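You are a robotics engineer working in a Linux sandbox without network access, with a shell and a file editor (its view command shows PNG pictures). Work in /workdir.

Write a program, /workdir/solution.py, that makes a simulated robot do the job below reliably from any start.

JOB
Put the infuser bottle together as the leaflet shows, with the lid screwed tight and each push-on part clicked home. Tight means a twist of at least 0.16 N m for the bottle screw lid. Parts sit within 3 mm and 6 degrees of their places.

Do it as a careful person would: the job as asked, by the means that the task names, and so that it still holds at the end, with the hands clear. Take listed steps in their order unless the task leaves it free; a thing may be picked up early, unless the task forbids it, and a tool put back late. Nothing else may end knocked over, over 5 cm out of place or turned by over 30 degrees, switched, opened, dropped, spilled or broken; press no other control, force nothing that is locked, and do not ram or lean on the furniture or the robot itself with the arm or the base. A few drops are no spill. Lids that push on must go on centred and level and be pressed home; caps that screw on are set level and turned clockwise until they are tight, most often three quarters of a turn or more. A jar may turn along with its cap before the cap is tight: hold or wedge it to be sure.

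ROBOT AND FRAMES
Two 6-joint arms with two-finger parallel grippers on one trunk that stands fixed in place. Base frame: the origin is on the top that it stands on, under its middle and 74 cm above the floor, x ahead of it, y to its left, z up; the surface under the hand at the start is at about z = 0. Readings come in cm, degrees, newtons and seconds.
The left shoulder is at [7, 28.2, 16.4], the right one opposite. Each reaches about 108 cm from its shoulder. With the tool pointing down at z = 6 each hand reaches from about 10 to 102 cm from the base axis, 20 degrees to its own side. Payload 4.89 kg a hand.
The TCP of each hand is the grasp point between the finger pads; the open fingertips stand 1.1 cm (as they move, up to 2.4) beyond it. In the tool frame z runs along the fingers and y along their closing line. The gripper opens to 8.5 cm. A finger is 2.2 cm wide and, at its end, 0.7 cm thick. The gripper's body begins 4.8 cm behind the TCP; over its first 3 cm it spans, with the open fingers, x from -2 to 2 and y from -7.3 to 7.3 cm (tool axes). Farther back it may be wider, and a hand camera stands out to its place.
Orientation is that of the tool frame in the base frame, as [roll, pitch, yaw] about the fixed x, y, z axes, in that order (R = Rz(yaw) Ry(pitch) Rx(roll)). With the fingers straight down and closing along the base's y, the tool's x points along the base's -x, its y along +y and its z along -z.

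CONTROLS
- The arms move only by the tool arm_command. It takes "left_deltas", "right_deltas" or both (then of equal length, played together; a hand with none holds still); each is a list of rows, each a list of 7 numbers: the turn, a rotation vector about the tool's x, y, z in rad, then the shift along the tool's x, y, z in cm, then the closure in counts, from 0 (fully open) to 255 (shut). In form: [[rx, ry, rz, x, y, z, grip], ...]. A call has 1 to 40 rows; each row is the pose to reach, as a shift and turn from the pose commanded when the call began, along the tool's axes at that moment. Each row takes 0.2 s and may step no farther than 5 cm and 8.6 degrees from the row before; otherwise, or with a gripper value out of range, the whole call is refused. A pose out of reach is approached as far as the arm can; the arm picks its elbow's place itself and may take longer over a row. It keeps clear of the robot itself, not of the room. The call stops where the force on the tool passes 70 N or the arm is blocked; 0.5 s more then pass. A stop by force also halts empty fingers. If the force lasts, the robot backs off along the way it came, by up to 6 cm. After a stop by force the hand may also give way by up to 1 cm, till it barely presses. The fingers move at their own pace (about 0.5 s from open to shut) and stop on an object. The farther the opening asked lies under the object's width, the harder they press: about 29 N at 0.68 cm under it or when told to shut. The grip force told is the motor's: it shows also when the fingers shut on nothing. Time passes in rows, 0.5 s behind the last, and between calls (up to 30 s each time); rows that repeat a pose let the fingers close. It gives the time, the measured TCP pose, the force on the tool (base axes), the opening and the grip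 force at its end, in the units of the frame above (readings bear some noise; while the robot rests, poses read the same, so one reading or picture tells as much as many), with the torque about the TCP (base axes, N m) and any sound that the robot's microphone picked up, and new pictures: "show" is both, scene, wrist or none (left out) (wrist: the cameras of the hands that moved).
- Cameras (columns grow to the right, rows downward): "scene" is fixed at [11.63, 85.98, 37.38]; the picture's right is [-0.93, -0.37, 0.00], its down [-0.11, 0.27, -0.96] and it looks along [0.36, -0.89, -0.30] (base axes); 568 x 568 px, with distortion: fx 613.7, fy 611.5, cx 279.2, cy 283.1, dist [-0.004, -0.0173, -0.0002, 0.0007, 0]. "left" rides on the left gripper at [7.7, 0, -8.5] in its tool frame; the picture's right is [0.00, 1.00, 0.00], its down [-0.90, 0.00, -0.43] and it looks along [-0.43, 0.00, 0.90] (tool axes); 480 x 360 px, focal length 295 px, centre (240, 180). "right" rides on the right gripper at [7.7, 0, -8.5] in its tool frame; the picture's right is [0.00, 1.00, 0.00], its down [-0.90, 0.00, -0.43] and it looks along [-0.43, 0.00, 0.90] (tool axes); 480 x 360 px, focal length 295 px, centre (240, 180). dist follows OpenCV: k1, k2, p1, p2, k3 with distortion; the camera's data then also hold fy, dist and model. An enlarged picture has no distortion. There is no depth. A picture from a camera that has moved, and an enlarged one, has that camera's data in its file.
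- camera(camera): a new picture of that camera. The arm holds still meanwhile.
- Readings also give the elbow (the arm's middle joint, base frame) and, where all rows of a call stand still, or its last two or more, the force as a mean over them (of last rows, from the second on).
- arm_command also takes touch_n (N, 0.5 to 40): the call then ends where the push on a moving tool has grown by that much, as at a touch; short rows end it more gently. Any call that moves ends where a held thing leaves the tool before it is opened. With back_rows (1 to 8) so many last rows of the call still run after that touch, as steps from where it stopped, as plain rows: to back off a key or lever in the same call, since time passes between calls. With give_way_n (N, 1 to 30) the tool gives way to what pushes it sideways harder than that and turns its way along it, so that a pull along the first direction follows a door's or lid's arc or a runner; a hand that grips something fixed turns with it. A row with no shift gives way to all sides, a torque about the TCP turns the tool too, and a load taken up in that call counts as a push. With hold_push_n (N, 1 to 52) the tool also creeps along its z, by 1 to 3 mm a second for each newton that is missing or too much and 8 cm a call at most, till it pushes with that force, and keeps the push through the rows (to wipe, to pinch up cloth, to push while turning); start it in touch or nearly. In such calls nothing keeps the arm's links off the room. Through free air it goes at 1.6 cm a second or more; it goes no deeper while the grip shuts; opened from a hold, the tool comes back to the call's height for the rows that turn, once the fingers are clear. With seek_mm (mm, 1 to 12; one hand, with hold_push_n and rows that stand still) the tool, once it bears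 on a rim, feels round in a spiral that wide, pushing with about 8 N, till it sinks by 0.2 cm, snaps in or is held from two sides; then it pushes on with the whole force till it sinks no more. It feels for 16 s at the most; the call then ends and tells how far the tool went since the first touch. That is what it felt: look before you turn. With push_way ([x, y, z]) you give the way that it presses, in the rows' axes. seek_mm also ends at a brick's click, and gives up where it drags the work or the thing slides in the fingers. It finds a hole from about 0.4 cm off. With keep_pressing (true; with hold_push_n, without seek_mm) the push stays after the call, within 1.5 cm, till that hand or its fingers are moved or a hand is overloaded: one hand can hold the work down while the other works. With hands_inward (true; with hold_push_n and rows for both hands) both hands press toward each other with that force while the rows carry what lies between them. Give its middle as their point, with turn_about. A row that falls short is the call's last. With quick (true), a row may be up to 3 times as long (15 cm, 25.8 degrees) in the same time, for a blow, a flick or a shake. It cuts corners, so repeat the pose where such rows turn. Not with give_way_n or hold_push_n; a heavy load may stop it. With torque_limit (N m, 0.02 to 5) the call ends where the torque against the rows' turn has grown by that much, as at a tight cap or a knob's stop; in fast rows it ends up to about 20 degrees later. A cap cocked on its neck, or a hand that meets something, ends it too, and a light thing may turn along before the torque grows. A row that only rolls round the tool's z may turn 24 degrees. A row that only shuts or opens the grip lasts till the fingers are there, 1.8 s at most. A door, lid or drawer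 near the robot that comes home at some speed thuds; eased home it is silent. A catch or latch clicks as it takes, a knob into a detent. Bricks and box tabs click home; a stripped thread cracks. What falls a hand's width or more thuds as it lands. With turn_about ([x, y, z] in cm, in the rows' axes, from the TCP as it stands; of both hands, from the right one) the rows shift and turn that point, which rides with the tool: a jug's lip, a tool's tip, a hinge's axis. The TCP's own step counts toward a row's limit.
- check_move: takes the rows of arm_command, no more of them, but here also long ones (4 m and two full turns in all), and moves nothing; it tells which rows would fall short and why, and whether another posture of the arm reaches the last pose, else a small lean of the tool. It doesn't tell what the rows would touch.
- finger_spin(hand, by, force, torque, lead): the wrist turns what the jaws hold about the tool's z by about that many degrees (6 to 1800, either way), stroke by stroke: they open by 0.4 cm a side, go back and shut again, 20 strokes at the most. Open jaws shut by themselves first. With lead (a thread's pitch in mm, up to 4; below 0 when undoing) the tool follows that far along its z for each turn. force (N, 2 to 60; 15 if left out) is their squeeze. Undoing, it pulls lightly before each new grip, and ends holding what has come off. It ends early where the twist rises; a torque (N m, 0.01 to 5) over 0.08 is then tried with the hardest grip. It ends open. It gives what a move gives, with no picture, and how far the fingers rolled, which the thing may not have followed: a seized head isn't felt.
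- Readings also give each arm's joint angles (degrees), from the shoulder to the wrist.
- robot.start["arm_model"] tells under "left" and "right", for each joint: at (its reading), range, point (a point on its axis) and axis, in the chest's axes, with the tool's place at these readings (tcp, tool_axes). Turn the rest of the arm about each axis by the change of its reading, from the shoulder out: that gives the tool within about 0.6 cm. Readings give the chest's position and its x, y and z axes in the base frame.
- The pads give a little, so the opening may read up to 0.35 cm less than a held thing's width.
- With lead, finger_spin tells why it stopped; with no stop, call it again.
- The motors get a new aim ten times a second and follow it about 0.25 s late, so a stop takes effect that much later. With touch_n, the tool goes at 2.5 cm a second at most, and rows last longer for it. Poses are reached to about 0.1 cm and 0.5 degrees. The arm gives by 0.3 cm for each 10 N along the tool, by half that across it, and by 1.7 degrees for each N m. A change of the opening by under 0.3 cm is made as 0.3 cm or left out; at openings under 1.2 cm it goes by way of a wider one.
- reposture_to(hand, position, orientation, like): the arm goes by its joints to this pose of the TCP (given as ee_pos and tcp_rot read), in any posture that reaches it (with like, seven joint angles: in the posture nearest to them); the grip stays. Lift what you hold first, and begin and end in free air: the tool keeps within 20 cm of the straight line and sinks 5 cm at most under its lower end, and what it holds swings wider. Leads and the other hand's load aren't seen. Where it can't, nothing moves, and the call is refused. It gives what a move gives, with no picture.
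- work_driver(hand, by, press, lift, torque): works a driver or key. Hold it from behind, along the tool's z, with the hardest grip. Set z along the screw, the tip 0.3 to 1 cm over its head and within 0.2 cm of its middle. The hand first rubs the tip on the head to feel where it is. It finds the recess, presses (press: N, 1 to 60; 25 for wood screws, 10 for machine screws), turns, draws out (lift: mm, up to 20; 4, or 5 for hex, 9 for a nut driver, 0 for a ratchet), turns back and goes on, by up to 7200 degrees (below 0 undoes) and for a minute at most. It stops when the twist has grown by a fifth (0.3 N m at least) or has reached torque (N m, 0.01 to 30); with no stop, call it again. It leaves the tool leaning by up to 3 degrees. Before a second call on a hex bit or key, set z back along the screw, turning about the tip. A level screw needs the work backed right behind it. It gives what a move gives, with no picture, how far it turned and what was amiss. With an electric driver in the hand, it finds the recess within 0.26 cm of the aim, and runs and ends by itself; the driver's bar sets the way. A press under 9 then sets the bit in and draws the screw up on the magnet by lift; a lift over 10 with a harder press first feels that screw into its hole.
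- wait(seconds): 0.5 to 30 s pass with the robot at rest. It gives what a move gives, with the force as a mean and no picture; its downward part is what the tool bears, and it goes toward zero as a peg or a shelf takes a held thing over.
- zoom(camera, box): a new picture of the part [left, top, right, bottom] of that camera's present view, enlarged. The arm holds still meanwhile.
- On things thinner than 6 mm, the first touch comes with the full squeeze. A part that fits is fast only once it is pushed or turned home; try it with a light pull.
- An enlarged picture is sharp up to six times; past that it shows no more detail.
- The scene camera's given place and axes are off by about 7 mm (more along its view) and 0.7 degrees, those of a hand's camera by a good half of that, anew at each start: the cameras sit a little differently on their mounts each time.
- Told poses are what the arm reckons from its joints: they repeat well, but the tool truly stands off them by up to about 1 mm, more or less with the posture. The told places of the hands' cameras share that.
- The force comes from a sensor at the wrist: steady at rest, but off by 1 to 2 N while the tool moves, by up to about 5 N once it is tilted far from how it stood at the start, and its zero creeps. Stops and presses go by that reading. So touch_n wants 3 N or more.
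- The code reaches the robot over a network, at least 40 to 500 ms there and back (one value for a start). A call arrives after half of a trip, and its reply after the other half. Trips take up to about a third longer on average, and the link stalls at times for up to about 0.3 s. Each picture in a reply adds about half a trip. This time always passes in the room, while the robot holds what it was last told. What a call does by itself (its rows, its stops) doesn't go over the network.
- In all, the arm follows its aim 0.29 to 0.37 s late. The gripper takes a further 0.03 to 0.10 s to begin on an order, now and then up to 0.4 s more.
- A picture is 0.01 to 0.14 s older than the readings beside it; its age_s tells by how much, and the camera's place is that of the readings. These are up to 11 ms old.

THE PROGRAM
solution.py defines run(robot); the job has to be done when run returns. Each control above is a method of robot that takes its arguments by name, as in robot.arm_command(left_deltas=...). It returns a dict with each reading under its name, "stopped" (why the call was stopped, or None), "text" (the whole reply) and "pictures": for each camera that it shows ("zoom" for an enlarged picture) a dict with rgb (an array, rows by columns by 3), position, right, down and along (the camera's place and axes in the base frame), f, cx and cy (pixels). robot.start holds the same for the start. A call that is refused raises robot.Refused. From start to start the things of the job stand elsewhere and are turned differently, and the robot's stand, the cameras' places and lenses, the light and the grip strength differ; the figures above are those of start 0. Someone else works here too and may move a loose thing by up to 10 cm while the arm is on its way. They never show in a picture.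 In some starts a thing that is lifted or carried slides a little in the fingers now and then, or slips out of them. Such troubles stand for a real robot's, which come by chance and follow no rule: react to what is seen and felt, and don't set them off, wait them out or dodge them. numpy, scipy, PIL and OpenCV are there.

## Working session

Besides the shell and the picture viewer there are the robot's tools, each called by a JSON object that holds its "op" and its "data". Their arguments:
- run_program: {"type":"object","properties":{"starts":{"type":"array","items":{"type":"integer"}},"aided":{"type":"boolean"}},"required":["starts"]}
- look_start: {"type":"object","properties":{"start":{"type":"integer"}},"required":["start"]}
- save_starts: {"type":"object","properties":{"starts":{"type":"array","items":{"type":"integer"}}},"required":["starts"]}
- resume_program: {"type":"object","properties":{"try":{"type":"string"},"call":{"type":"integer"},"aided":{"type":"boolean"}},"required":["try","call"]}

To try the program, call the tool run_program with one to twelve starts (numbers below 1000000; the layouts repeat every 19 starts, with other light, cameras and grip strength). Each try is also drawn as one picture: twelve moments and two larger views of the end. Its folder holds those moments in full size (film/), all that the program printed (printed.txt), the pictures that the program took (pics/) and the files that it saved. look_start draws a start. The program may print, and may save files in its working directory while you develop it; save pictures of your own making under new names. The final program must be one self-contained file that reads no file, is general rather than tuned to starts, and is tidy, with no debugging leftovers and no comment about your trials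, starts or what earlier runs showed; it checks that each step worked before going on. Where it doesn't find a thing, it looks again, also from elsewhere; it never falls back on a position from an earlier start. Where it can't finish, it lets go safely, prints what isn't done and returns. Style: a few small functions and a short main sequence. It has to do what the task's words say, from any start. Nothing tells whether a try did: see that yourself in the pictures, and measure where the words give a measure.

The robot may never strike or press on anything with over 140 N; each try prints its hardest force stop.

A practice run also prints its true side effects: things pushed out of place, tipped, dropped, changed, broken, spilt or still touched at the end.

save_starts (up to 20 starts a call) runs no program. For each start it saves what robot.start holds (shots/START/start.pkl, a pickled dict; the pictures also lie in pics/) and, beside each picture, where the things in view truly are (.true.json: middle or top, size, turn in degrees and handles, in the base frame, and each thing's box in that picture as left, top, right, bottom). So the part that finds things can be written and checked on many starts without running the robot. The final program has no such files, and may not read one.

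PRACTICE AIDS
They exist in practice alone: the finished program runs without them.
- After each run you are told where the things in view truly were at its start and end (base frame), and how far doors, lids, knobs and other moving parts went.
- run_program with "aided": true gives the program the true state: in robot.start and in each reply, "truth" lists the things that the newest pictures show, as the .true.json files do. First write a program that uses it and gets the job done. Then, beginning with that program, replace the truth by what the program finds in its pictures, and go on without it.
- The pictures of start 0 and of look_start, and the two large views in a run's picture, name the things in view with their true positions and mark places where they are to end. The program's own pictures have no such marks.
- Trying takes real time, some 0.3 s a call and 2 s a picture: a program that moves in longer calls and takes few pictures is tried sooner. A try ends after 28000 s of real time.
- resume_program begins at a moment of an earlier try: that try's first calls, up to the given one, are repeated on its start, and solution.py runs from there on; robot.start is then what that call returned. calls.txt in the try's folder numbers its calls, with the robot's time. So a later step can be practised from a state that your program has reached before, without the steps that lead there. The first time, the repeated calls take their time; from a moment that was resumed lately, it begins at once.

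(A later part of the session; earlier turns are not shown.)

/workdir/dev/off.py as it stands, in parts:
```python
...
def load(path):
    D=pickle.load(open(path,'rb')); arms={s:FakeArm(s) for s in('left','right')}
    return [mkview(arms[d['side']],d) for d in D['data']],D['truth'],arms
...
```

```bash
cd /workdir && cat src/6_steps.py
```

```text
# ---------------------------------------------------------------- handling

NEAR_STATIONS = ((39, 33, 0), (39, 11, 0), (31, 11, -20), (33, 33, -20))
FAR_STATIONS = ((42, 52, 0), (32, 52, -15), (48, 22, 0), (30, 0, -30), (30, 22, -30))


class Step:
    """How a part is held and where it goes. Heights count from the part's foot, seat and rim from the boot's."""

    def __init__(self, part, guide, seat, tips, width, flanks=None, aside=0.0, rim=None, clicks=False,
                 enter=None, squeeze=None, release=None):
        self.part, self.guide, self.seat, self.tips, self.width = part, guide, seat, tips, width
        self.flanks, self.aside, self.rim, self.clicks = flanks or [part.height / 2], aside, rim, clicks
        self.enter, self.squeeze = enter or width + 1.2, squeeze or [max(width - 1, 0)]
        self.release = release or [width + 0.8]


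STEPS = [
    Step(BODY, BOOT, seat=0.4, tips=13.4, width=4.45, flanks=[10.5, 11.3, 9, 7.5, 14.2, 5.5], clicks=True),
    Step(SLEEVE, BODY, seat=2.4, tips=3.7, width=0.57, aside=2.72, rim=15.4),
    Step(LOOP, BODY, seat=13.1, tips=0.08, width=5.6),
    Step(BASKET, LOOP, seat=6.9, tips=8.85, width=3.63, flanks=[5.3, 4, 2.5]),
    Step(STICK, BASKET, seat=7.3, tips=7.35, width=2.2, flanks=[5, 6.5, 3.5], rim=16.7, release=[1.9, 2.3]),
    Step(STOPPER, STICK, seat=14.46, tips=1.4, width=1.17, flanks=[0.68], rim=16.6, clicks=True,
         squeeze=[1.5, 0.85], release=[1.7]),
    Step(STRAINER, BASKET, seat=16.1, tips=1.05, width=0.99, flanks=[0.66], clicks=True),
    Step(RING, STRAINER, seat=15.7, tips=0.15, width=1.95, rim=16.9, enter=1.25, squeeze=[1.95], release=[1.3]),
    Step(LID, STRAINER, seat=13.9, tips=2.3, width=5.55),
    Step(SPOUT, LID, seat=18.0, tips=1.4, width=1.41, flanks=[2.3], clicks=True),
    Step(CAP, SPOUT, seat=18.86, tips=1.3, width=2.3, clicks=True),
]


def identify(bench, part, views):
    """Finds the part in wide views; tells whether they show it."""
    rests = part.rests()
    standing, pose = recognise(part, views, rests[:1], bench.top), part.pose
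    lying = recognise(part, views, rests[1:], bench.top)
    if standing > 0.7 * lying:
        part.pose = pose
    if max(standing, lying) < 0.12:
        part.pose = None
    return part.pose is not None


def search(bench, part, arm=None):
    """Looks for a part that is not where it was expected: round about there, and then everywhere."""
    print(f'looking for the {part.name}')
    if arm and part.pose:
        last, part.pose = part.pose.middle * [1, 1, 0], None
        views = [bench.look(arm, last, pointing(yaw * arm.sign), [-0.4, 0, 1], 42) for yaw in (0, -90)]
        if identify(bench, part, [view for view in views if view]):
            return
    if not any(identify(bench, part, bench.survey(stations)) for stations in (NEAR_STATIONS, FAR_STATIONS)):
        raise Trouble(f'the {part.name} is not to be seen')


def take_stock(bench):
    views = bench.survey(NEAR_STATIONS)
    bench.top = Worktop(views)
    for part in (BOOT, BODY):
        if not identify(bench, part, views):
            search(bench, part)
    for arm in bench.arms[::-1]:
        if not bench.calibrate(arm):
            search(bench, BOOT, arm)
            if not bench.calibrate(arm):
                raise Trouble(f'the views of the {arm.side} camera do not agree')
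    for part in PARTS[1:]:
        identify(bench, part, views)


def girth(part, height):
    """The part's outer diameter at that height."""
    return np.nonzero(part.solid[int(height * 50) + 1])[0].max() / 25 + 0.04


def grasp(step, style):
    """The tool's pose for holding the part, and the width held. A style is a yaw, a lean and a height on the part."""
    part, (yaw, lean, height) = step.part, style
    if part.pose.tilt < 25:
        R = part.pose.frame @ pointing(yaw)
        return part.at(height) + R @ [0, step.aside, -fingertip(step.width)], R, step.width
    toward_foot = np.degrees(np.arctan2(*-part.pose.axis[1::-1]))
    R = pointing(toward_foot, lean, yaw) if part.pose.tilt < 165 else pointing(yaw, lean, 180)
    width, slope = girth(part, height), np.sin(np.radians(lean))
    tips = part.at(height) + R[:, 2] * (0.15 * width + 0.08)
    floor = (part.skin @ part.pose.frame[2]).min() + part.pose.middle[2]
    if lean:
        tips += R[:, 0] * np.sign(R[2, 0]) * max(0, 1.1 - (tips[2] - floor - 0.15) / slope)
    return tips - R[:, 2] * fingertip(width), R, width


def hover(step, style):
    """The tool's pose just short of the grasp, and the opening there."""
    p, R, width = grasp(step, style)
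    nearest = (step.part.skin @ step.part.pose.frame.T + step.part.pose.middle - p) @ R[:, 2]
    opening = step.enter if step.part.pose.tilt < 25 else width + 1.1
    return p + R[:, 2] * min(nearest.min() - 5.0, -3.0), R, opening


def plan_grasp(bench, step):
    """The arm and the style that reach the part with most room."""
    part, options = step.part, []
    if part.pose.tilt >= 165:
        styles = product(range(0, 360, 30), (55, 45), step.flanks[:1])
    elif part.pose.tilt >= 25:
        styles = product((0, 180), (62, 54, 45, 35, 25, 12, 0), step.flanks)
    else:
        styles = product((45, 60, 75, 90, 105, 120, 135, 225, 240, 255, 270, 285, 300, 315) if part is LOOP else range(0, 360, 15), [0], [step.tips])
    for style in styles:
        for arm in bench.arms:
            (p, R, _), (above, _, opening) = grasp(step, style), hover(step, style)
            joints = arm.inverse(p, R)
            room = min(bench.clearance(arm, arm.inverse(q, R), opening, [part, bench.other(arm)])
                       for q in np.linspace(p, above, 3))
            if room > 0.05:
                slant = abs(part.pose.tilt - style[1] - 45) + 4 * abs(style[2] - step.flanks[0]) if part.pose.tilt >= 25 else 0
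                cost = slant / 10 - 4 * min(room, 1.5) + np.abs(joints - [25, 15, 115, 130, 90, 0]).max() / 60
                options.append((cost + bench.random.random() * 0.3, arm, style))
    for _, arm, style in sorted(options, key=lambda option: option[0])[:40]:
        bench.park(bench.other(arm))
        (p, R, _), (above, _, arm.opening) = grasp(step, style), hover(step, style)
        poses = bench.route(arm, above, R)
        if poses and arm.allows(poses + [(p, R)]):
            return arm, style
    raise Trouble(f'no hand can get at the {part.name}')


def two_views(bench, arm, part, p, R):
    """Views of the part from a little way off, if there is room, and from the pose, where the tool stays."""
    upper = part.pose.tilt < 25 and part.height > 4 * part.radius
    subject, views = (part.at(part.height - 1), part.radius + 1.8) if upper else (part.pose.middle, part.size + 1), []
    for shift in ([-6, 0, -2], [-3, 5, -2], [-3, -5, -2], [3, 0, -5]):
        if bench.clearance(arm, arm.inverse(p + R @ shift, R), arm.opening) > 1.5 and bench.travel(arm, p + R @ shift, R):
            views.append(arm.view(*subject))
            break
    if not bench.travel(arm, p, R):
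        raise Trouble(f'the {arm.side} arm has no clear way to the {part.name}')
    return views + [arm.view(*subject)]


def approach(bench, step):
    """Brings a hand over the part and sees that the part is there."""
    part = step.part
    for _ in range(4):
        if not part.pose:
            search(bench, part)
        arm, style = plan_grasp(bench, step)
        expected = part.pose
        views = two_views(bench, arm, part, *hover(step, style)[:2])
        fit(part, views, loosely(0.4, 0.3, 6))
        if fit(part, views[-1:], loosely(0.03, 0.03, 0.3)) < 0.2:
            part.pose = expected
            search(bench, part, arm)
        elif np.linalg.norm(part.pose.middle - expected.middle) < 1.2 and angle(part.pose.axis, expected.axis) < 12:
            fit(part, views, loosely(0.1, 0.1, 2))
            if part.pose.tilt < 4:
                part.pose = Pose(part.pose.middle)
                fit(part, views, loosely(0.1, 0.1, 0))
            return arm, style
    raise Trouble(f'the {part.name} is not where it seemed to be')


def pick(bench, step):
    """Takes the part up, and returns the arm that holds it."""
    part = step.part
    arm, style = approach(bench, step)
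    (p, R, width), standing = grasp(step, style), part.pose.tilt < 25
    above = hover(step, style)[0]
    arm.go(above + R[:, 2] * 2, R)
    if arm.feel(p, 0.4) < 0.25:
        arm.go(p, R)
        entered = arm.opening
        arm.grip(*step.squeeze if standing else [width - 1])
        if abs(arm.width - width) < 0.3:
            arm.hold(part)
            arm.go(arm.p + UP * 4, R)
            return arm
        arm.grip(entered)
    arm.go(above, R)
    raise Trouble(f'the fingers missed the {part.name}')


def check_load(arm):
    """Sees how the part sits in the fingers."""
    part, (x, y, z) = arm.load, arm.R.T
    doubt = [[*0.1 * x, 0, 0, 0], [*0.05 * y, 0, 0, 0], [*0.15 * z, 0, 0, 0], [*np.cross(y, part.pose.middle - arm.p) * 0.03, *y * 0.03]]
    pose = part.pose
    score = fit(part, [arm.view(pose.middle, part.size + 0.7)], doubt)
    part.pose = pose
    if score < 0.1:
        arm.load = part.pose = None
        raise Trouble(f'the {part.name} slipped out of the fingers')


def placing(arm, pose, yaw=0.0):
    """The tool's pose that puts the held part in that pose, turned by yaw from how the hand stands."""
    R = turn(UP * np.radians(yaw)) @ swing(arm.load.pose.axis, pose.axis) @ arm.R
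    return pose.middle - R @ arm.held.middle, R


def put_down(bench, arm):
    """Sets the held part on a free spot of the board, upright if the grip allows it."""
    part, pose = arm.load, arm.load.pose
    x, y = np.meshgrid(np.arange(-11, 9, 2), np.arange(-33, 34, 3))
    spots = np.column_stack([x.ravel(), y.ravel(), 0 * x.ravel()]) + [*bench.top.centre, BOARD_TOP]
    room = np.min([other.distance(spots) - 3 - 5 * (other is BOOT) for other in PARTS if other.pose and other is not part]
                  + [cdist(spots, bench.top.fittings).min(axis=1)], axis=0) - part.radius
    spots = spots[np.argsort(np.linalg.norm(spots - [*pose.middle[:2], 0], axis=1) / 10 - np.minimum(room, 4))][:12]
    tipping = np.degrees(np.arctan2(part.section[:2, 0].max(), part.height / 2))
    lying = [tilt for tilt, _ in part.rests() if 25 < tilt < pose.tilt - 20]
    for tilt in [0, 0.3 * tipping, 0.6 * tipping, *lying, pose.tilt]:
        axis = heading(np.degrees(np.arctan2(*pose.axis[1::-1])), tilt)
        z, radius = arm.hand(*placing(arm, Pose([0, 0, 0], axis)), arm.width)[:, 2:].T
        rise = 0.1 - (z - radius)[radius < 1].min()
        if (z - radius)[radius >= 1].min() + rise < 0.9:
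            continue
        for spot in spots:
            goals = [placing(arm, Pose(spot + UP * rise, axis), yaw) for yaw in range(0, 360, 20)]
            rooms = [min(bench.clearance(arm, arm.inverse(p + shift, R), arm.width + 1.4) for shift in (UP, -5 * R[:, 2]))
                     for p, R in goals]
            p, R = goals[np.argmax(rooms)]
            if max(rooms) > 1 and bench.travel(arm, p + UP * 1.5, R):
                arm.feel(p - UP * 0.6, 0.1)
                let_go(arm, arm.width - 0.1, arm.width + 0.3, arm.width + 1.4)
                arm.back_off(min(part.height, 4) + 2)
                if tilt < tipping:
                    part.pose = Pose([*part.pose.middle[:2], BOARD_TOP + part.height / 2])
                return
    raise Trouble(f'there is no room to put the {part.name} down')


def let_go(arm, *openings):
    arm.load = None
    arm.grip(*openings)


# ---------------------------------------------------------------- assembling

def seat_of(step):
    """The pose that the part has on the bottle."""
    return Pose([*step.guide.pose.middle[:2], BOARD_TOP + step.seat + step.part.height / 2])


def shift_bottle(bench, shift):
    for part in bench.bottle:
        part.pose = Pose(part.pose.middle + shift * [1, 1, 0])


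def locate_bottle(bench, guide, views):
    """Moves the bottle to where the views show one of its parts; tells whether they do."""
    before = guide.pose
    score = fit(guide, views, loosely(0.3, 0.05, 0)) and fit(guide, views, loosely(0.08, 0.05, 0))
    shift, guide.pose = guide.pose.middle - before.middle, before
    if score > 0.2:
        shift_bottle(bench, shift)
    return score > 0.2


def carry_over(bench, arm, step):
    """Brings the held part over the bottle, upright and centred, and returns its height there above its seat."""
    part, seat = step.part, seat_of(step)
    lift = max(other.at(other.height)[2] for other in bench.bottle) + 2.2 - part.at(0, seat)[2]
    options = []
    for yaw in (0,) if part is LOOP else range(-180, 180, 15):
        p, R = placing(arm, seat, yaw)
        joints = arm.inverse(p + UP * lift, R)
        if bench.clearance(arm, joints, arm.width) > 0.5:
            options.append((abs(joints[5] + 160 if part is LID else joints[5] - arm.joints[5]), p + UP * lift, R))
    if not options:
        raise Trouble(f'there is no room over the bottle for the {part.name}')
    _, p, R = min(options, key=lambda option: option[0])
    if not locate_bottle(bench, step.guide, two_views(bench, arm, step.guide, p, R)):
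        raise Trouble('the bottle is not where it was')
    check_load(arm)
    return lift


def lower(arm, step, lift):
    """Feels the held part down into its place, trying a little aside if it catches on an edge."""
    p, R = placing(arm, seat_of(step))
    end = p + UP * (0.8 if step.part is LID else 0)
    if step.rim:
        end[2] = BOARD_TOP + step.rim + fingertip(arm.width)
    for aside in [0 * UP, *(0.08 * heading(yaw) for yaw in range(0, 360, 90)), *(0.16 * heading(yaw) for yaw in range(30, 390, 60))]:
        arm.go(np.array([*p[:2], min(p[2] + lift - 1.2, arm.p[2] + 0.5)]) + aside, R)
        arm.feel(end + aside - UP * (0 if step.part is STICK else 0.15), 0.15)
        if arm.p[2] < end[2] + 0.32:
            return
        arm.back_off(0.5)
    arm.go(p + UP * lift, R)
    raise Trouble(f'the {step.part.name} does not go in')


def push(arm, forces):
    """Presses harder and harder until something clicks."""
    clicks = arm.clicks
    for force in forces:
        arm.stay(8, hold_push_n=force)
        if arm.clicks > clicks:
            return


def press(arm, step):
    """Presses on the part's top with the fingertips."""
    part = step.part
    arm.grip(0 if part is not BODY else 3.4)
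    top = part.at(part.height, seat_of(step)) + UP * fingertip(arm.opening)
    arm.go(top + UP * 0.8, arm.R)
    arm.feel(top - UP * 0.3, 0.1)
    push(arm, (14, 22, 30, 36))


def hold_bottle(bench, arm):
    """Grips the bottle from the side, between the sleeve and the loop."""
    p = BODY.at(9.1)
    for yaw in (135, 125, 145, 155, 115):
        R = pointing(-yaw * arm.sign, 84, 180)
        arm.opening = 8.5
        if (bench.clearance(arm, arm.inverse(p, R), 8.5, bench.bottle) > 1
                and bench.travel(arm, p - R[:, 2] * 8, R)):
            if arm.feel(p, 0.4) < 0.3:
                arm.grip(6.5, 5.8, 5.3, 4.0)
                if abs(arm.width - 5.15) < 0.3:
                    return
            release_bottle(arm)
    raise Trouble('the bottle could not be held')


def release_bottle(arm):
    arm.grip(5.0, 5.6, 8.5)
    arm.back_off(8)


def twist(arm, degrees, step, **options):
    """Turns the hand clockwise about the bottle's axis, pressing lightly."""
    axis = LID.pose.middle
    turns = [turn(-UP * a) for a in np.radians(np.linspace(0, degrees, int(abs(degrees) / step) + 2)[1:])]
    return arm.follow([(axis + T @ (arm.p - axis), T @ arm.R) for T in turns], **options)


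def screw_tight(arm, step):
    for _ in range(6):
        arm.stay(4, hold_push_n=6)
        slack = arm.moment[2]
        while arm.joints[5] < 160:
            if twist(arm, min(120, 168 - arm.joints[5]), 8, hold_push_n=6, torque_limit=0.15):
                while arm.joints[5] < 170 and arm.moment[2] - slack < 0.3:
                    twist(arm, 4, 2, hold_push_n=6)
            if arm.moment[2] - slack >= 0.3:
                return
        let_go(arm, 6.6)
        twist(arm, -165 - arm.joints[5], 8)
        arm.grip(*step.squeeze)
        arm.hold(LID)
    raise Trouble('the lid does not get tight')


def is_seated(bench, arm, step):
    """Looks whether the part sits in its place."""
    part = step.part
    part.pose = seat = seat_of(step)
    top = max(other.at(other.height)[2] for other in bench.bottle + [part])
    arm.go(np.array([*arm.p[:2], top + 5]), arm.R)
    arm.opening = 8.5
    views = two_views(bench, arm, part, arm.p, arm.R)
    score = fit(part, views, loosely(0.2, 0.2, 3))
    miss = part.pose.middle - seat.middle
    return score > 0.15 and abs(miss[2]) < 0.25 and np.linalg.norm(miss) < 0.7 and part.pose.tilt < 5


def mount(bench, step):
    part = step.part
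    arm = pick(bench, step)
    if part.pose.tilt > 25:
        put_down(bench, arm)
        return False
    holder, clicks = bench.other(arm), arm.clicks
    if part is LID:
        bench.park(arm)
        hold_bottle(bench, holder)
    lower(arm, step, carry_over(bench, arm, step))
    if part is LID:
        screw_tight(arm, step)
    elif step.clicks and not step.rim:
        push(arm, (14, 22))
    let_go(arm, *step.release)
    if step.clicks and arm.clicks == clicks:
        arm.back_off(2.5)
        press(arm, step)
    if not is_seated(bench, arm, step) or step.clicks and arm.clicks == clicks:
        raise Trouble(f'the {part.name} does not sit right')
    if part is LID:
        release_bottle(holder)
    part.pose = Pose([*part.pose.middle[:2], seat_of(step).middle[2]])
    bench.bottle.append(part)
    return True


def run(robot):
    bench = Bench(robot)
    take_stock(bench)
    for step in STEPS:
        while not mount(bench, step):
            pass
    for arm in bench.arms:
        bench.park(arm)
```

```bash
cd /workdir && cat dev/hooks.py dev/build.py dev/show.py dev/off.py dev/trace.txt dev/sub.py; ls runs | tail -50; ls
```

```text
# ================================================================ practice hooks (not in the final program)
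import pickle as _pk, time as _tm, traceback as _tb
np.set_printoptions(precision=2, suppress=True, linewidth=200)
_N = {'bottle boot':BOOT,'bottle body':BODY,'grip sleeve':SLEEVE,'carry loop':LOOP,'infuser basket':BASKET,'ice stick':STICK,'ice stick stopper':STOPPER,'strainer':STRAINER,'seal ring':RING,'bottle screw lid':LID,'drinking spout':SPOUT,'spout cap':CAP}
_T, _S, _REC = {}, dict(calls=0, clock=0, depth=0, bench=None, view=0), []
class _Robot:
    def __init__(s, r): s.r, s.start, s.Refused = r, r.start, r.Refused
    def __getattr__(s, name):
        def call(**kw):
            rep = getattr(s.r, name)(**kw)
            _S['calls'] += 1; _S['clock'] = rep.get('clock', _S['clock'])
            if name == 'zoom':
                for t in rep.get('truth') or []:
                    if t['name'] in _N: _T[_N[t['name']].name] = t
            if name == 'check_move':
                for k in rep:
                    if 'fall short' in k and rep[k]: _say('check:', rep[k][:40], '...', rep[k][rep[k].find('(') :][:110])
            if name == 'arm_command':
                side = 'left' if 'left_deltas' in kw else 'right'
                opts = {k: v for k, v in kw.items() if 'deltas' not in k}
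                if rep['stopped'] or rep.get('heard') or opts:
                    w = rep[side + '_width']
                    _say(' ', side[0], opts, 'p', np.array(rep[side + '_ee_pos']), 'tip %.2f' % (rep[side + '_ee_pos'][2] - fingertip(w)), 'w', w, 'F', rep[side + '_wrist_force'], 'Mz', rep[side + '_moment'][2], 'j6', rep[side + '_joint angles'][6], (rep['stopped'] or '')[:60], rep.get('heard') or '')
            return rep
        return call
_LOG = open('log.txt', 'w')
def _say(*a): print('[%d %.0fs]' % (_S['calls'], _S['clock']) + ' ' * _S['depth'], *a, file=_LOG, flush=True)
def _err(part):
    t = _T.get(part.name)
    if not part.pose: return 'none'
    s = f'{part.pose.middle} tilt {part.pose.tilt:.1f}'
    if t:
        c = np.array(t['centre'], float)
        if part is LOOP: c = c - 1.5 * heading(t['yaw']) - [0, 0, .1]
        s += f" err {part.pose.middle - c} true tilt {t['tilt']}"
    return s
def _trace(name, quiet=False):
    f = globals()[name]
    def g(*a, **k):
        parts = [x.part if isinstance(x, Step) else x for x in a if isinstance(x, (Step, Part))] or [x.load for x in a if isinstance(x, Arm) and x.load]
        if not quiet: _say('>', name, *[p.name for p in parts], *[x.side for x in a if isinstance(x, Arm)])
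        _S['depth'] += 1
        try: r = f(*a, **k)
        except Trouble as e:
            _S['depth'] -= 1; _say('!', name, e); raise
        _S['depth'] -= 1
        if quiet: _say('=', name, *[p.name + ' ' + _err(p) for p in parts[:1]], '->', *[getattr(x, 'side', x) for x in (r if isinstance(r, tuple) else (r,))])
        return r
    globals()[name] = g
_fit0, _view0 = fit, Arm.view
def _view(arm, *a):
    v = _view0(arm, *a); v.n = _S['view']; _S['view'] += 1; v.truth = dict(_T); return v
Arm.view = _view
_init0 = View.__init__
def _init(s, arm, picture):
    _init0(s, arm, picture); s.pic = picture
View.__init__ = _init
def fit(part, views, doubt):
    import sys
    who = sys._getframe(1).f_code.co_name
    before = {p.name: (p.pose.middle, p.pose.axis) for p in PARTS if p.pose}
    r = _fit0(part, views, doubt)
    if who not in ('recognise', 'fit_mount'):
        _say('fit', who, part.name, [v.n for v in views], 'score %.2f' % r, 'moved', part.pose.middle - before[part.name][0], _err(part))
    if who != 'recognise':
        for v in views:
            if not hasattr(v, 'kept'):
                v.kept = 1
                _REC.append(dict(n=v.n, who=who, part=part.name, poses=before, side=v.arm.side, p=v.p, R=v.R, w=float(v.width), eye=v.arm.eye, lens=v.arm.lens, truth=v.truth,
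                                 pic=dict(f=v.pic['f'], cx=v.pic['cx'], cy=v.pic['cy'], png=cv2.imencode('.png', v.pic['rgb'])[1])))
    return r
for _n in TRACE.split(): _trace(_n)
for _n in QUIET.split(): _trace(_n, True)
_mount0, _stock0, _run0 = mount, take_stock, run
def _dump(bench):
    st = dict(poses={p.name: p.pose and (p.pose.middle, p.pose.axis) for p in PARTS}, bottle=[p.name for p in bench.bottle], top=bench.top.__dict__,
              arms=[(a.eye, a.lens, a.opening) for a in bench.arms], start={k: bench.arms[0].robot.start[k] for k in ('arm_model',)}, f=bench.arms[0].f)
    _pk.dump(st, open('state_%d.pkl' % _S['calls'], 'wb'))
def mount(bench, step):
    _dump(bench)
    return _mount0(bench, step)
def take_stock(bench):
    if not RESUME:
        _stock0(bench)
        for a in bench.arms: _say('mount', a.side, a.eye)
        return
    st = _S['state']; byname = {p.name: p for p in PARTS}
    for n, q in st['poses'].items(): byname[n].pose = q and Pose(*q)
    bench.bottle = [byname[n] for n in st['bottle']]
    bench.top = Worktop.__new__(Worktop); bench.top.__dict__.update(st['top'])
    for a, (a.eye, a.lens, a.opening) in ((a, x) for a, x in zip(bench.arms, st['arms'])): pass
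    STEPS[:] = [s for s in STEPS if s.part not in bench.bottle]
def run(robot):
    r = _Robot(robot)
    if RESUME:
        st = _S['state'] = _pk.loads(bytes.fromhex(RESUME)); _S['calls'] = st['calls']
        z = np.zeros(3)
        r.start = {**robot.start, **st['start'], 'pictures': {s: dict(f=st['f'], position=z, right=z, down=z, along=z) for s in ('left', 'right')}}
    t = _tm.process_time()
    try: _run0(r)
    except Exception as e: _say(_tb.format_exc() if not isinstance(e, Trouble) else ''); print('EXC', repr(e))
    finally:
        _pk.dump(_REC, open('views.pkl', 'wb')); _say('END cpu %.0f' % (_tm.process_time() - t))
"""python dev/build.py [final | RUNDIR CALL] [extra.py]"""
import sys,glob,pickle,os
src=''.join(open(f).read() for f in sorted(glob.glob('/workdir/src/*.py')))
args=[a for a in sys.argv[1:] if not a.endswith('.py')]; extra=[a for a in sys.argv[1:] if a.endswith('.py')]
if args!=['final']:
    res=''
    if args:
        st=pickle.load(open(f'{args[0]}/state_{args[1]}.pkl','rb')); st['calls']=int(args[1]); res=pickle.dumps(st).hex()
    src+=f'\nRESUME={res!r}\n'+open('/workdir/dev/trace.txt').read()+open('/workdir/dev/hooks.py').read()+''.join(open(e).read() for e in extra)
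compile(src,'solution.py','exec')
open('/workdir/solution.py','w').write(src); print(len(src.splitlines()),'lines')
"""python dev/show.py RUN [tail] : compact digest of each try's log"""
import sys,glob,re
n=int(sys.argv[2]) if len(sys.argv)>2 else 6
for d in sorted(glob.glob(f'/workdir/runs/{sys.argv[1]}*'),key=lambda d:int(d.split('start')[1])):
    L=open(d+'/log.txt').read().splitlines(); done=[l.split('= mount ')[1].split(' [')[0] for l in L if '= mount' in l and l.endswith('True')]
    print('==',d.split('/')[-1],len(done),'done, last',done[-1:] ,L[-1])
    for l in L[:-1]:
        if '! mount' in l or '> search' in l: print('   *',l[:150])
    if len(done)<11:
        for l in [l for l in L[:-1] if l.strip()][-n:] if n else []: print('    ',l[:190])
import sys,pickle,glob,time,json
src=''.join(open(f).read() for f in sorted(glob.glob('/workdir/src/*.py')))
exec(compile(src,'src','exec'))
np.set_printoptions(precision=2,suppress=True,linewidth=200)
NAMES={'bottle boot':BOOT,'bottle body':BODY,'grip sleeve':SLEEVE,'carry loop':LOOP,'infuser basket':BASKET,'ice stick':STICK,'ice stick stopper':STOPPER,'strainer':STRAINER,'seal ring':RING,'bottle screw lid':LID,'drinking spout':SPOUT,'spout cap':CAP}
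class FakeArm:
    def __init__(s,side):
        s.side=side; s.eye=np.array([7.7,0,-8.42]); a=unit(np.array([-.43,0,.903])); s.lens=np.array([[0,1,0],np.cross(a,[0,1,0]),a]).T
def mkview(arm,d):
    arm.p,arm.R,arm.width=d['p'],d['R'],d['w']; v=View(arm,d['pic']); v.rgb=d['pic']['rgb']; v.tag=d['tag']; return v
def load(path):
    D=pickle.load(open(path,'rb')); arms={s:FakeArm(s) for s in('left','right')}
    return [mkview(arms[d['side']],d) for d in D['data']],D['truth'],arms
def draw(v,parts,k=1):
    im=cv2.resize(v.rgb[...,::-1],None,fx=k,fy=k,interpolation=cv2.INTER_CUBIC)
    for part in parts:
        P,_,w=edges(part,v)
        for u,ww in zip((v.project(P)+0.5)*k-0.5,w):
            x,y=int(round(u[0])),int(round(u[1])); im[y:y+1+(k>1),x:x+1+(k>1)]=(0,0,255) if ww>0.5 else (0,255,255)
    return im[::-1,::-1].copy()
def grid(ims,cols,path,sc=1):
    H=max(i.shape[0] for i in ims);W=max(i.shape[1] for i in ims)
    ims=[np.pad(i,((0,H-i.shape[0]),(0,W-i.shape[1]),(0,0))) for i in ims]
    while len(ims)%cols: ims.append(ims[0]*0)
    im=np.vstack([np.hstack(ims[k:k+cols]) for k in range(0,len(ims),cols)])
    cv2.imwrite(path,im if sc==1 else cv2.resize(im,None,fx=sc,fy=sc,interpolation=cv2.INTER_AREA))
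BYNAME={p.name:p for p in PARTS}
def recs(run):
    out={}
    for d in pickle.load(open(f'/workdir/runs/{run}/views.pkl','rb')):
        a=FakeArm(d['side']); a.eye,a.lens,a.p,a.R,a.width=d['eye'],d['lens'],d['p'],d['R'],d['w']
        pic=dict(d['pic'],rgb=cv2.imdecode(d['pic']['png'],1)); v=View(a,pic); v.rgb=pic['rgb']; v.d=d; v.part=BYNAME[d['part']]; v.who=d['who']; v.n=d['n']; out[d['n']]=v
    return out
def setposes(v):
    for p in PARTS: p.pose=Pose(*v.d['poses'][p.name]) if p.name in v.d['poses'] else None
class Rb:
    def check_move(s,**k): return {}
def fakebench(run,call):
    st=pickle.load(open(f'/workdir/runs/{run}/state_{call}.pkl','rb')); n=int(run.split('start')[1])%19
    r=Rb(); r.start=pickle.load(open(f'/workdir/shots/{n}/start.pkl','rb')); b=Bench(r)
    for k,q in st['poses'].items(): BYNAME[k].pose=q and Pose(*q)
    b.bottle=[BYNAME[k] for k in st['bottle']]; b.top=Worktop.__new__(Worktop); b.top.__dict__.update(st['top'])
    for a in b.arms:
        a.p,a.R=np.array([44,42.*a.sign,30]),pointing(0); a.joints=a.inverse(a.p,a.R)
    return b
TRACE='search pick put_down carry_over lower press hold_bottle screw_tight'
QUIET='identify plan_grasp is_seated mount'
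def sub(p,*pairs):
    s=open(p).read()
    for a,b in pairs:
        assert s.count(a)==1,(p,a,s.count(a)); s=s.replace(a,b)
    open(p,'w').write(s)
002_start1
003_start0
004_start4
005_start10
006_start10
007_start10
008_start10
009_start10
010_start10
011_start10
012_start10
013_start10
014_start10
015_start10
016_start10
017_start10
018_start10
019_start10
020_start10
021_start10
022_start10
023_start10
024_start10
025_start1
025_start12
025_start13
025_start18
025_start2
025_start6
025_start8
025_start9
026_start0
026_start10
026_start16
026_start8
027_start0
027_start10
027_start16
027_start2
027_start3
027_start8
028_start10
dev
pics
runs
shots
solution.py
src
start0
tmp
```

View /workdir/start0/pics/000_scene.png

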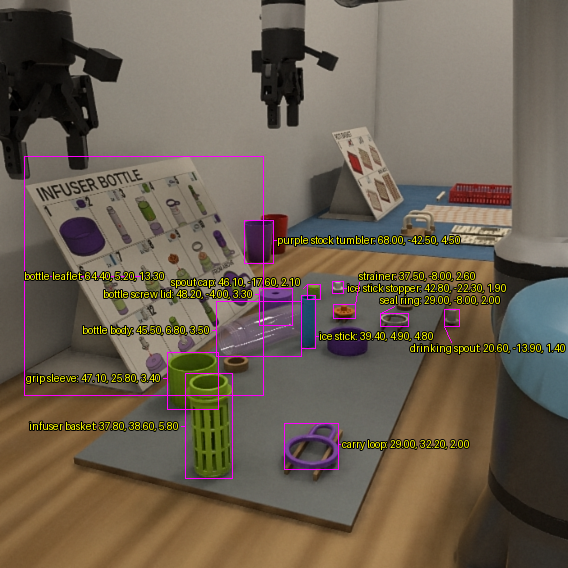

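```bash
cd /workdir && ls shots shots/0 shots/0/pics; python - <<'E'
import json,glob
for n in range(19):
    T={}
    for f in glob.glob(f'shots/{n}/pics/*.true.json'):
        d=json.load(open(f))
        d=d if isinstance(d,list) else d.get('things',d)
        for t in d: T[t['name']]=t
    if n==0: print(T['bottle body']); print(T['carry loop'])
    print(n,' '.join(f"{k.split()[-1][:5]}({t['centre'][0]:.0f},{t['centre'][1]:.0f}{'' if t.get('tilt',0)<5 else ',T%d'%t['tilt']})" for k,t in sorted(T.items()) if 'leaflet' not in k and 'tumbler' not in k))
E
```

```text
shots:
0
1
10
11
12
13
14
15
16
17
18
2
3
4
5
6
7
8
9

shots/0:
pics
start.pkl

shots/0/pics:
000_left.json
000_left.png
000_left.true.json
000_right.json
000_right.png
000_right.true.json
000_scene.json
000_scene.png
000_scene.true.json
{'name': 'bottle body', 'centre': [45.5, 6.8, 3.5], 'size': [5.2, 5.2, 15.0], 'yaw': 65.0, 'tilt': 90, 'foot_top_z': [0.9, 6.1], 'box': [0, 0, 60, 29]}
{'name': 'carry loop', 'centre': [29.0, 32.2, 2.0], 'size': [8.6, 5.6, 0.8], 'yaw': -90.0, 'tilt': 0, 'foot_top_z': [1.6, 2.4]}
0 body(46,7,T90) lid(48,-4) loop(29,32) spout(21,-14) sleev(47,26) stick(39,5) stopp(43,-22) baske(38,39) ring(29,-8) cap(46,-18) strai(38,-8)
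1 body(31,1,T90) lid(37,-22) board(28,-1) loop(19,27) sleev(28,16) stick(40,11) stopp(38,-31) baske(31,44,T87) ring(19,-13) cap(41,-0) strai(28,-13)
2 body(39,23,T90) lid(39,8) loop(19,32) sleev(28,21) stick(40,14) stopp(30,-20) baske(49,33,T87) ring(19,-8) cap(40,-5) strai(28,-8)
3 body(34,5,T90) boot(24,-11) lid(39,-20) board(28,-11) loop(19,17) spout(13,-23) sleev(21,-0) stick(36,-11) stopp(35,-37) baske(35,24) ring(19,-23) cap(32,-30) strai(28,-23)
4 body(43,11,T90) boot(28,4) lid(43,-13) board(32,4) loop(24,32) spout(24,-25) sleev(33,26) stick(40,-1) stopp(38,-28) baske(44,29) ring(24,-8) cap(30,-13) strai(32,-8)
5 body(39,15,T90) lid(42,-10) board(32,-6) loop(24,22) spout(27,-36) sleev(30,12) stick(35,-7) stopp(41,-29) baske(43,26) ring(24,-18) cap(29,-12) strai(32,-18)
6 body(38,22,T90) boot(28,4) lid(34,-15) board(32,4) loop(24,32) sleev(43,6) stick(44,19) stopp(35,-36,T115) baske(42,33) ring(24,-8) cap(43,-15) strai(32,-8)
7 body(38,5,T90) boot(24,-1) lid(35,-11) board(28,-1) loop(19,27) spout(13,-8) sleev(25,-21) stick(25,20) stopp(31,-39) baske(30,33) ring(19,-13) cap(34,-23) strai(28,-13)
8 body(45,14,T90) boot(28,-6) lid(41,-22) board(32,-6) loop(24,22) sleev(42,-6) stick(36,6) stopp(42,-30) baske(35,29) ring(24,-18) cap(34,-26) strai(32,-18)
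9 body(40,0,T90) lid(39,12) board(28,4) loop(19,32) spout(18,3) sleev(29,24) stick(36,-17) stopp(35,-23) baske(24,42) ring(19,-8) cap(24,-13) strai(28,-8)
10 body(41,15) lid(38,-1) board(32,-6) loop(24,22) spout(19,-22) sleev(32,11) stick(45,-1) stopp(39,-33) baske(32,27) ring(24,-18) cap(32,-27) strai(32,-18)
11 body(32,13,T90) boot(34,4) lid(50,6) board(38,4) loop(29,32) spout(27,-13) sleev(49,-4) stick(52,-11) stopp(49,-21) baske(46,34) ring(29,-8) cap(36,-15) strai(38,-8)
12 body(38,10,T90) boot(24,-11) lid(29,-32) board(28,-11) loop(19,17) sleev(36,-22) stick(33,-4) stopp(22,-43) baske(30,15) ring(19,-23) cap(33,-13) strai(28,-23)
13 body(44,-13,T90) lid(44,-23) board(32,-6) loop(24,22) sleev(28,2) stick(37,-14) stopp(43,-30) baske(40,29) ring(24,-18) cap(37,-22) strai(32,-18)
14 body(32,18,T90) boot(34,-1) lid(47,-19) board(38,-1) loop(29,27) spout(30,-31) sleev(48,3) stick(48,18) stopp(40,-33) baske(39,34) ring(29,-13) cap(34,-19) strai(38,-13)
15 body(43,11,T90) lid(44,-21) board(38,-11) loop(29,17) spout(25,-8) sleev(50,-12) stick(31,4) stopp(34,-48) baske(41,24) ring(29,-23) cap(40,-12) strai(38,-23)
16 body(46,10) boot(34,-11) lid(44,-33) board(38,-11) loop(29,17) spout(20,-22) sleev(32,6) stick(47,-22) stopp(41,-48) baske(32,26) ring(29,-23) cap(48,-5) strai(38,-23)
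17 body(45,-14,T90) boot(34,-11) lid(44,7) board(38,-11) loop(29,17) spout(27,1) sleev(43,-3) stick(51,-32) stopp(37,-34) baske(52,18) ring(29,-23) cap(31,-28) strai(38,-23)
18 body(40,7,T90) lid(35,-24) spout(22,-38) sleev(31,6) stick(39,-4) stopp(37,-38) baske(30,38,T87) ring(19,-18) cap(36,-11) strai(28,-18)
```

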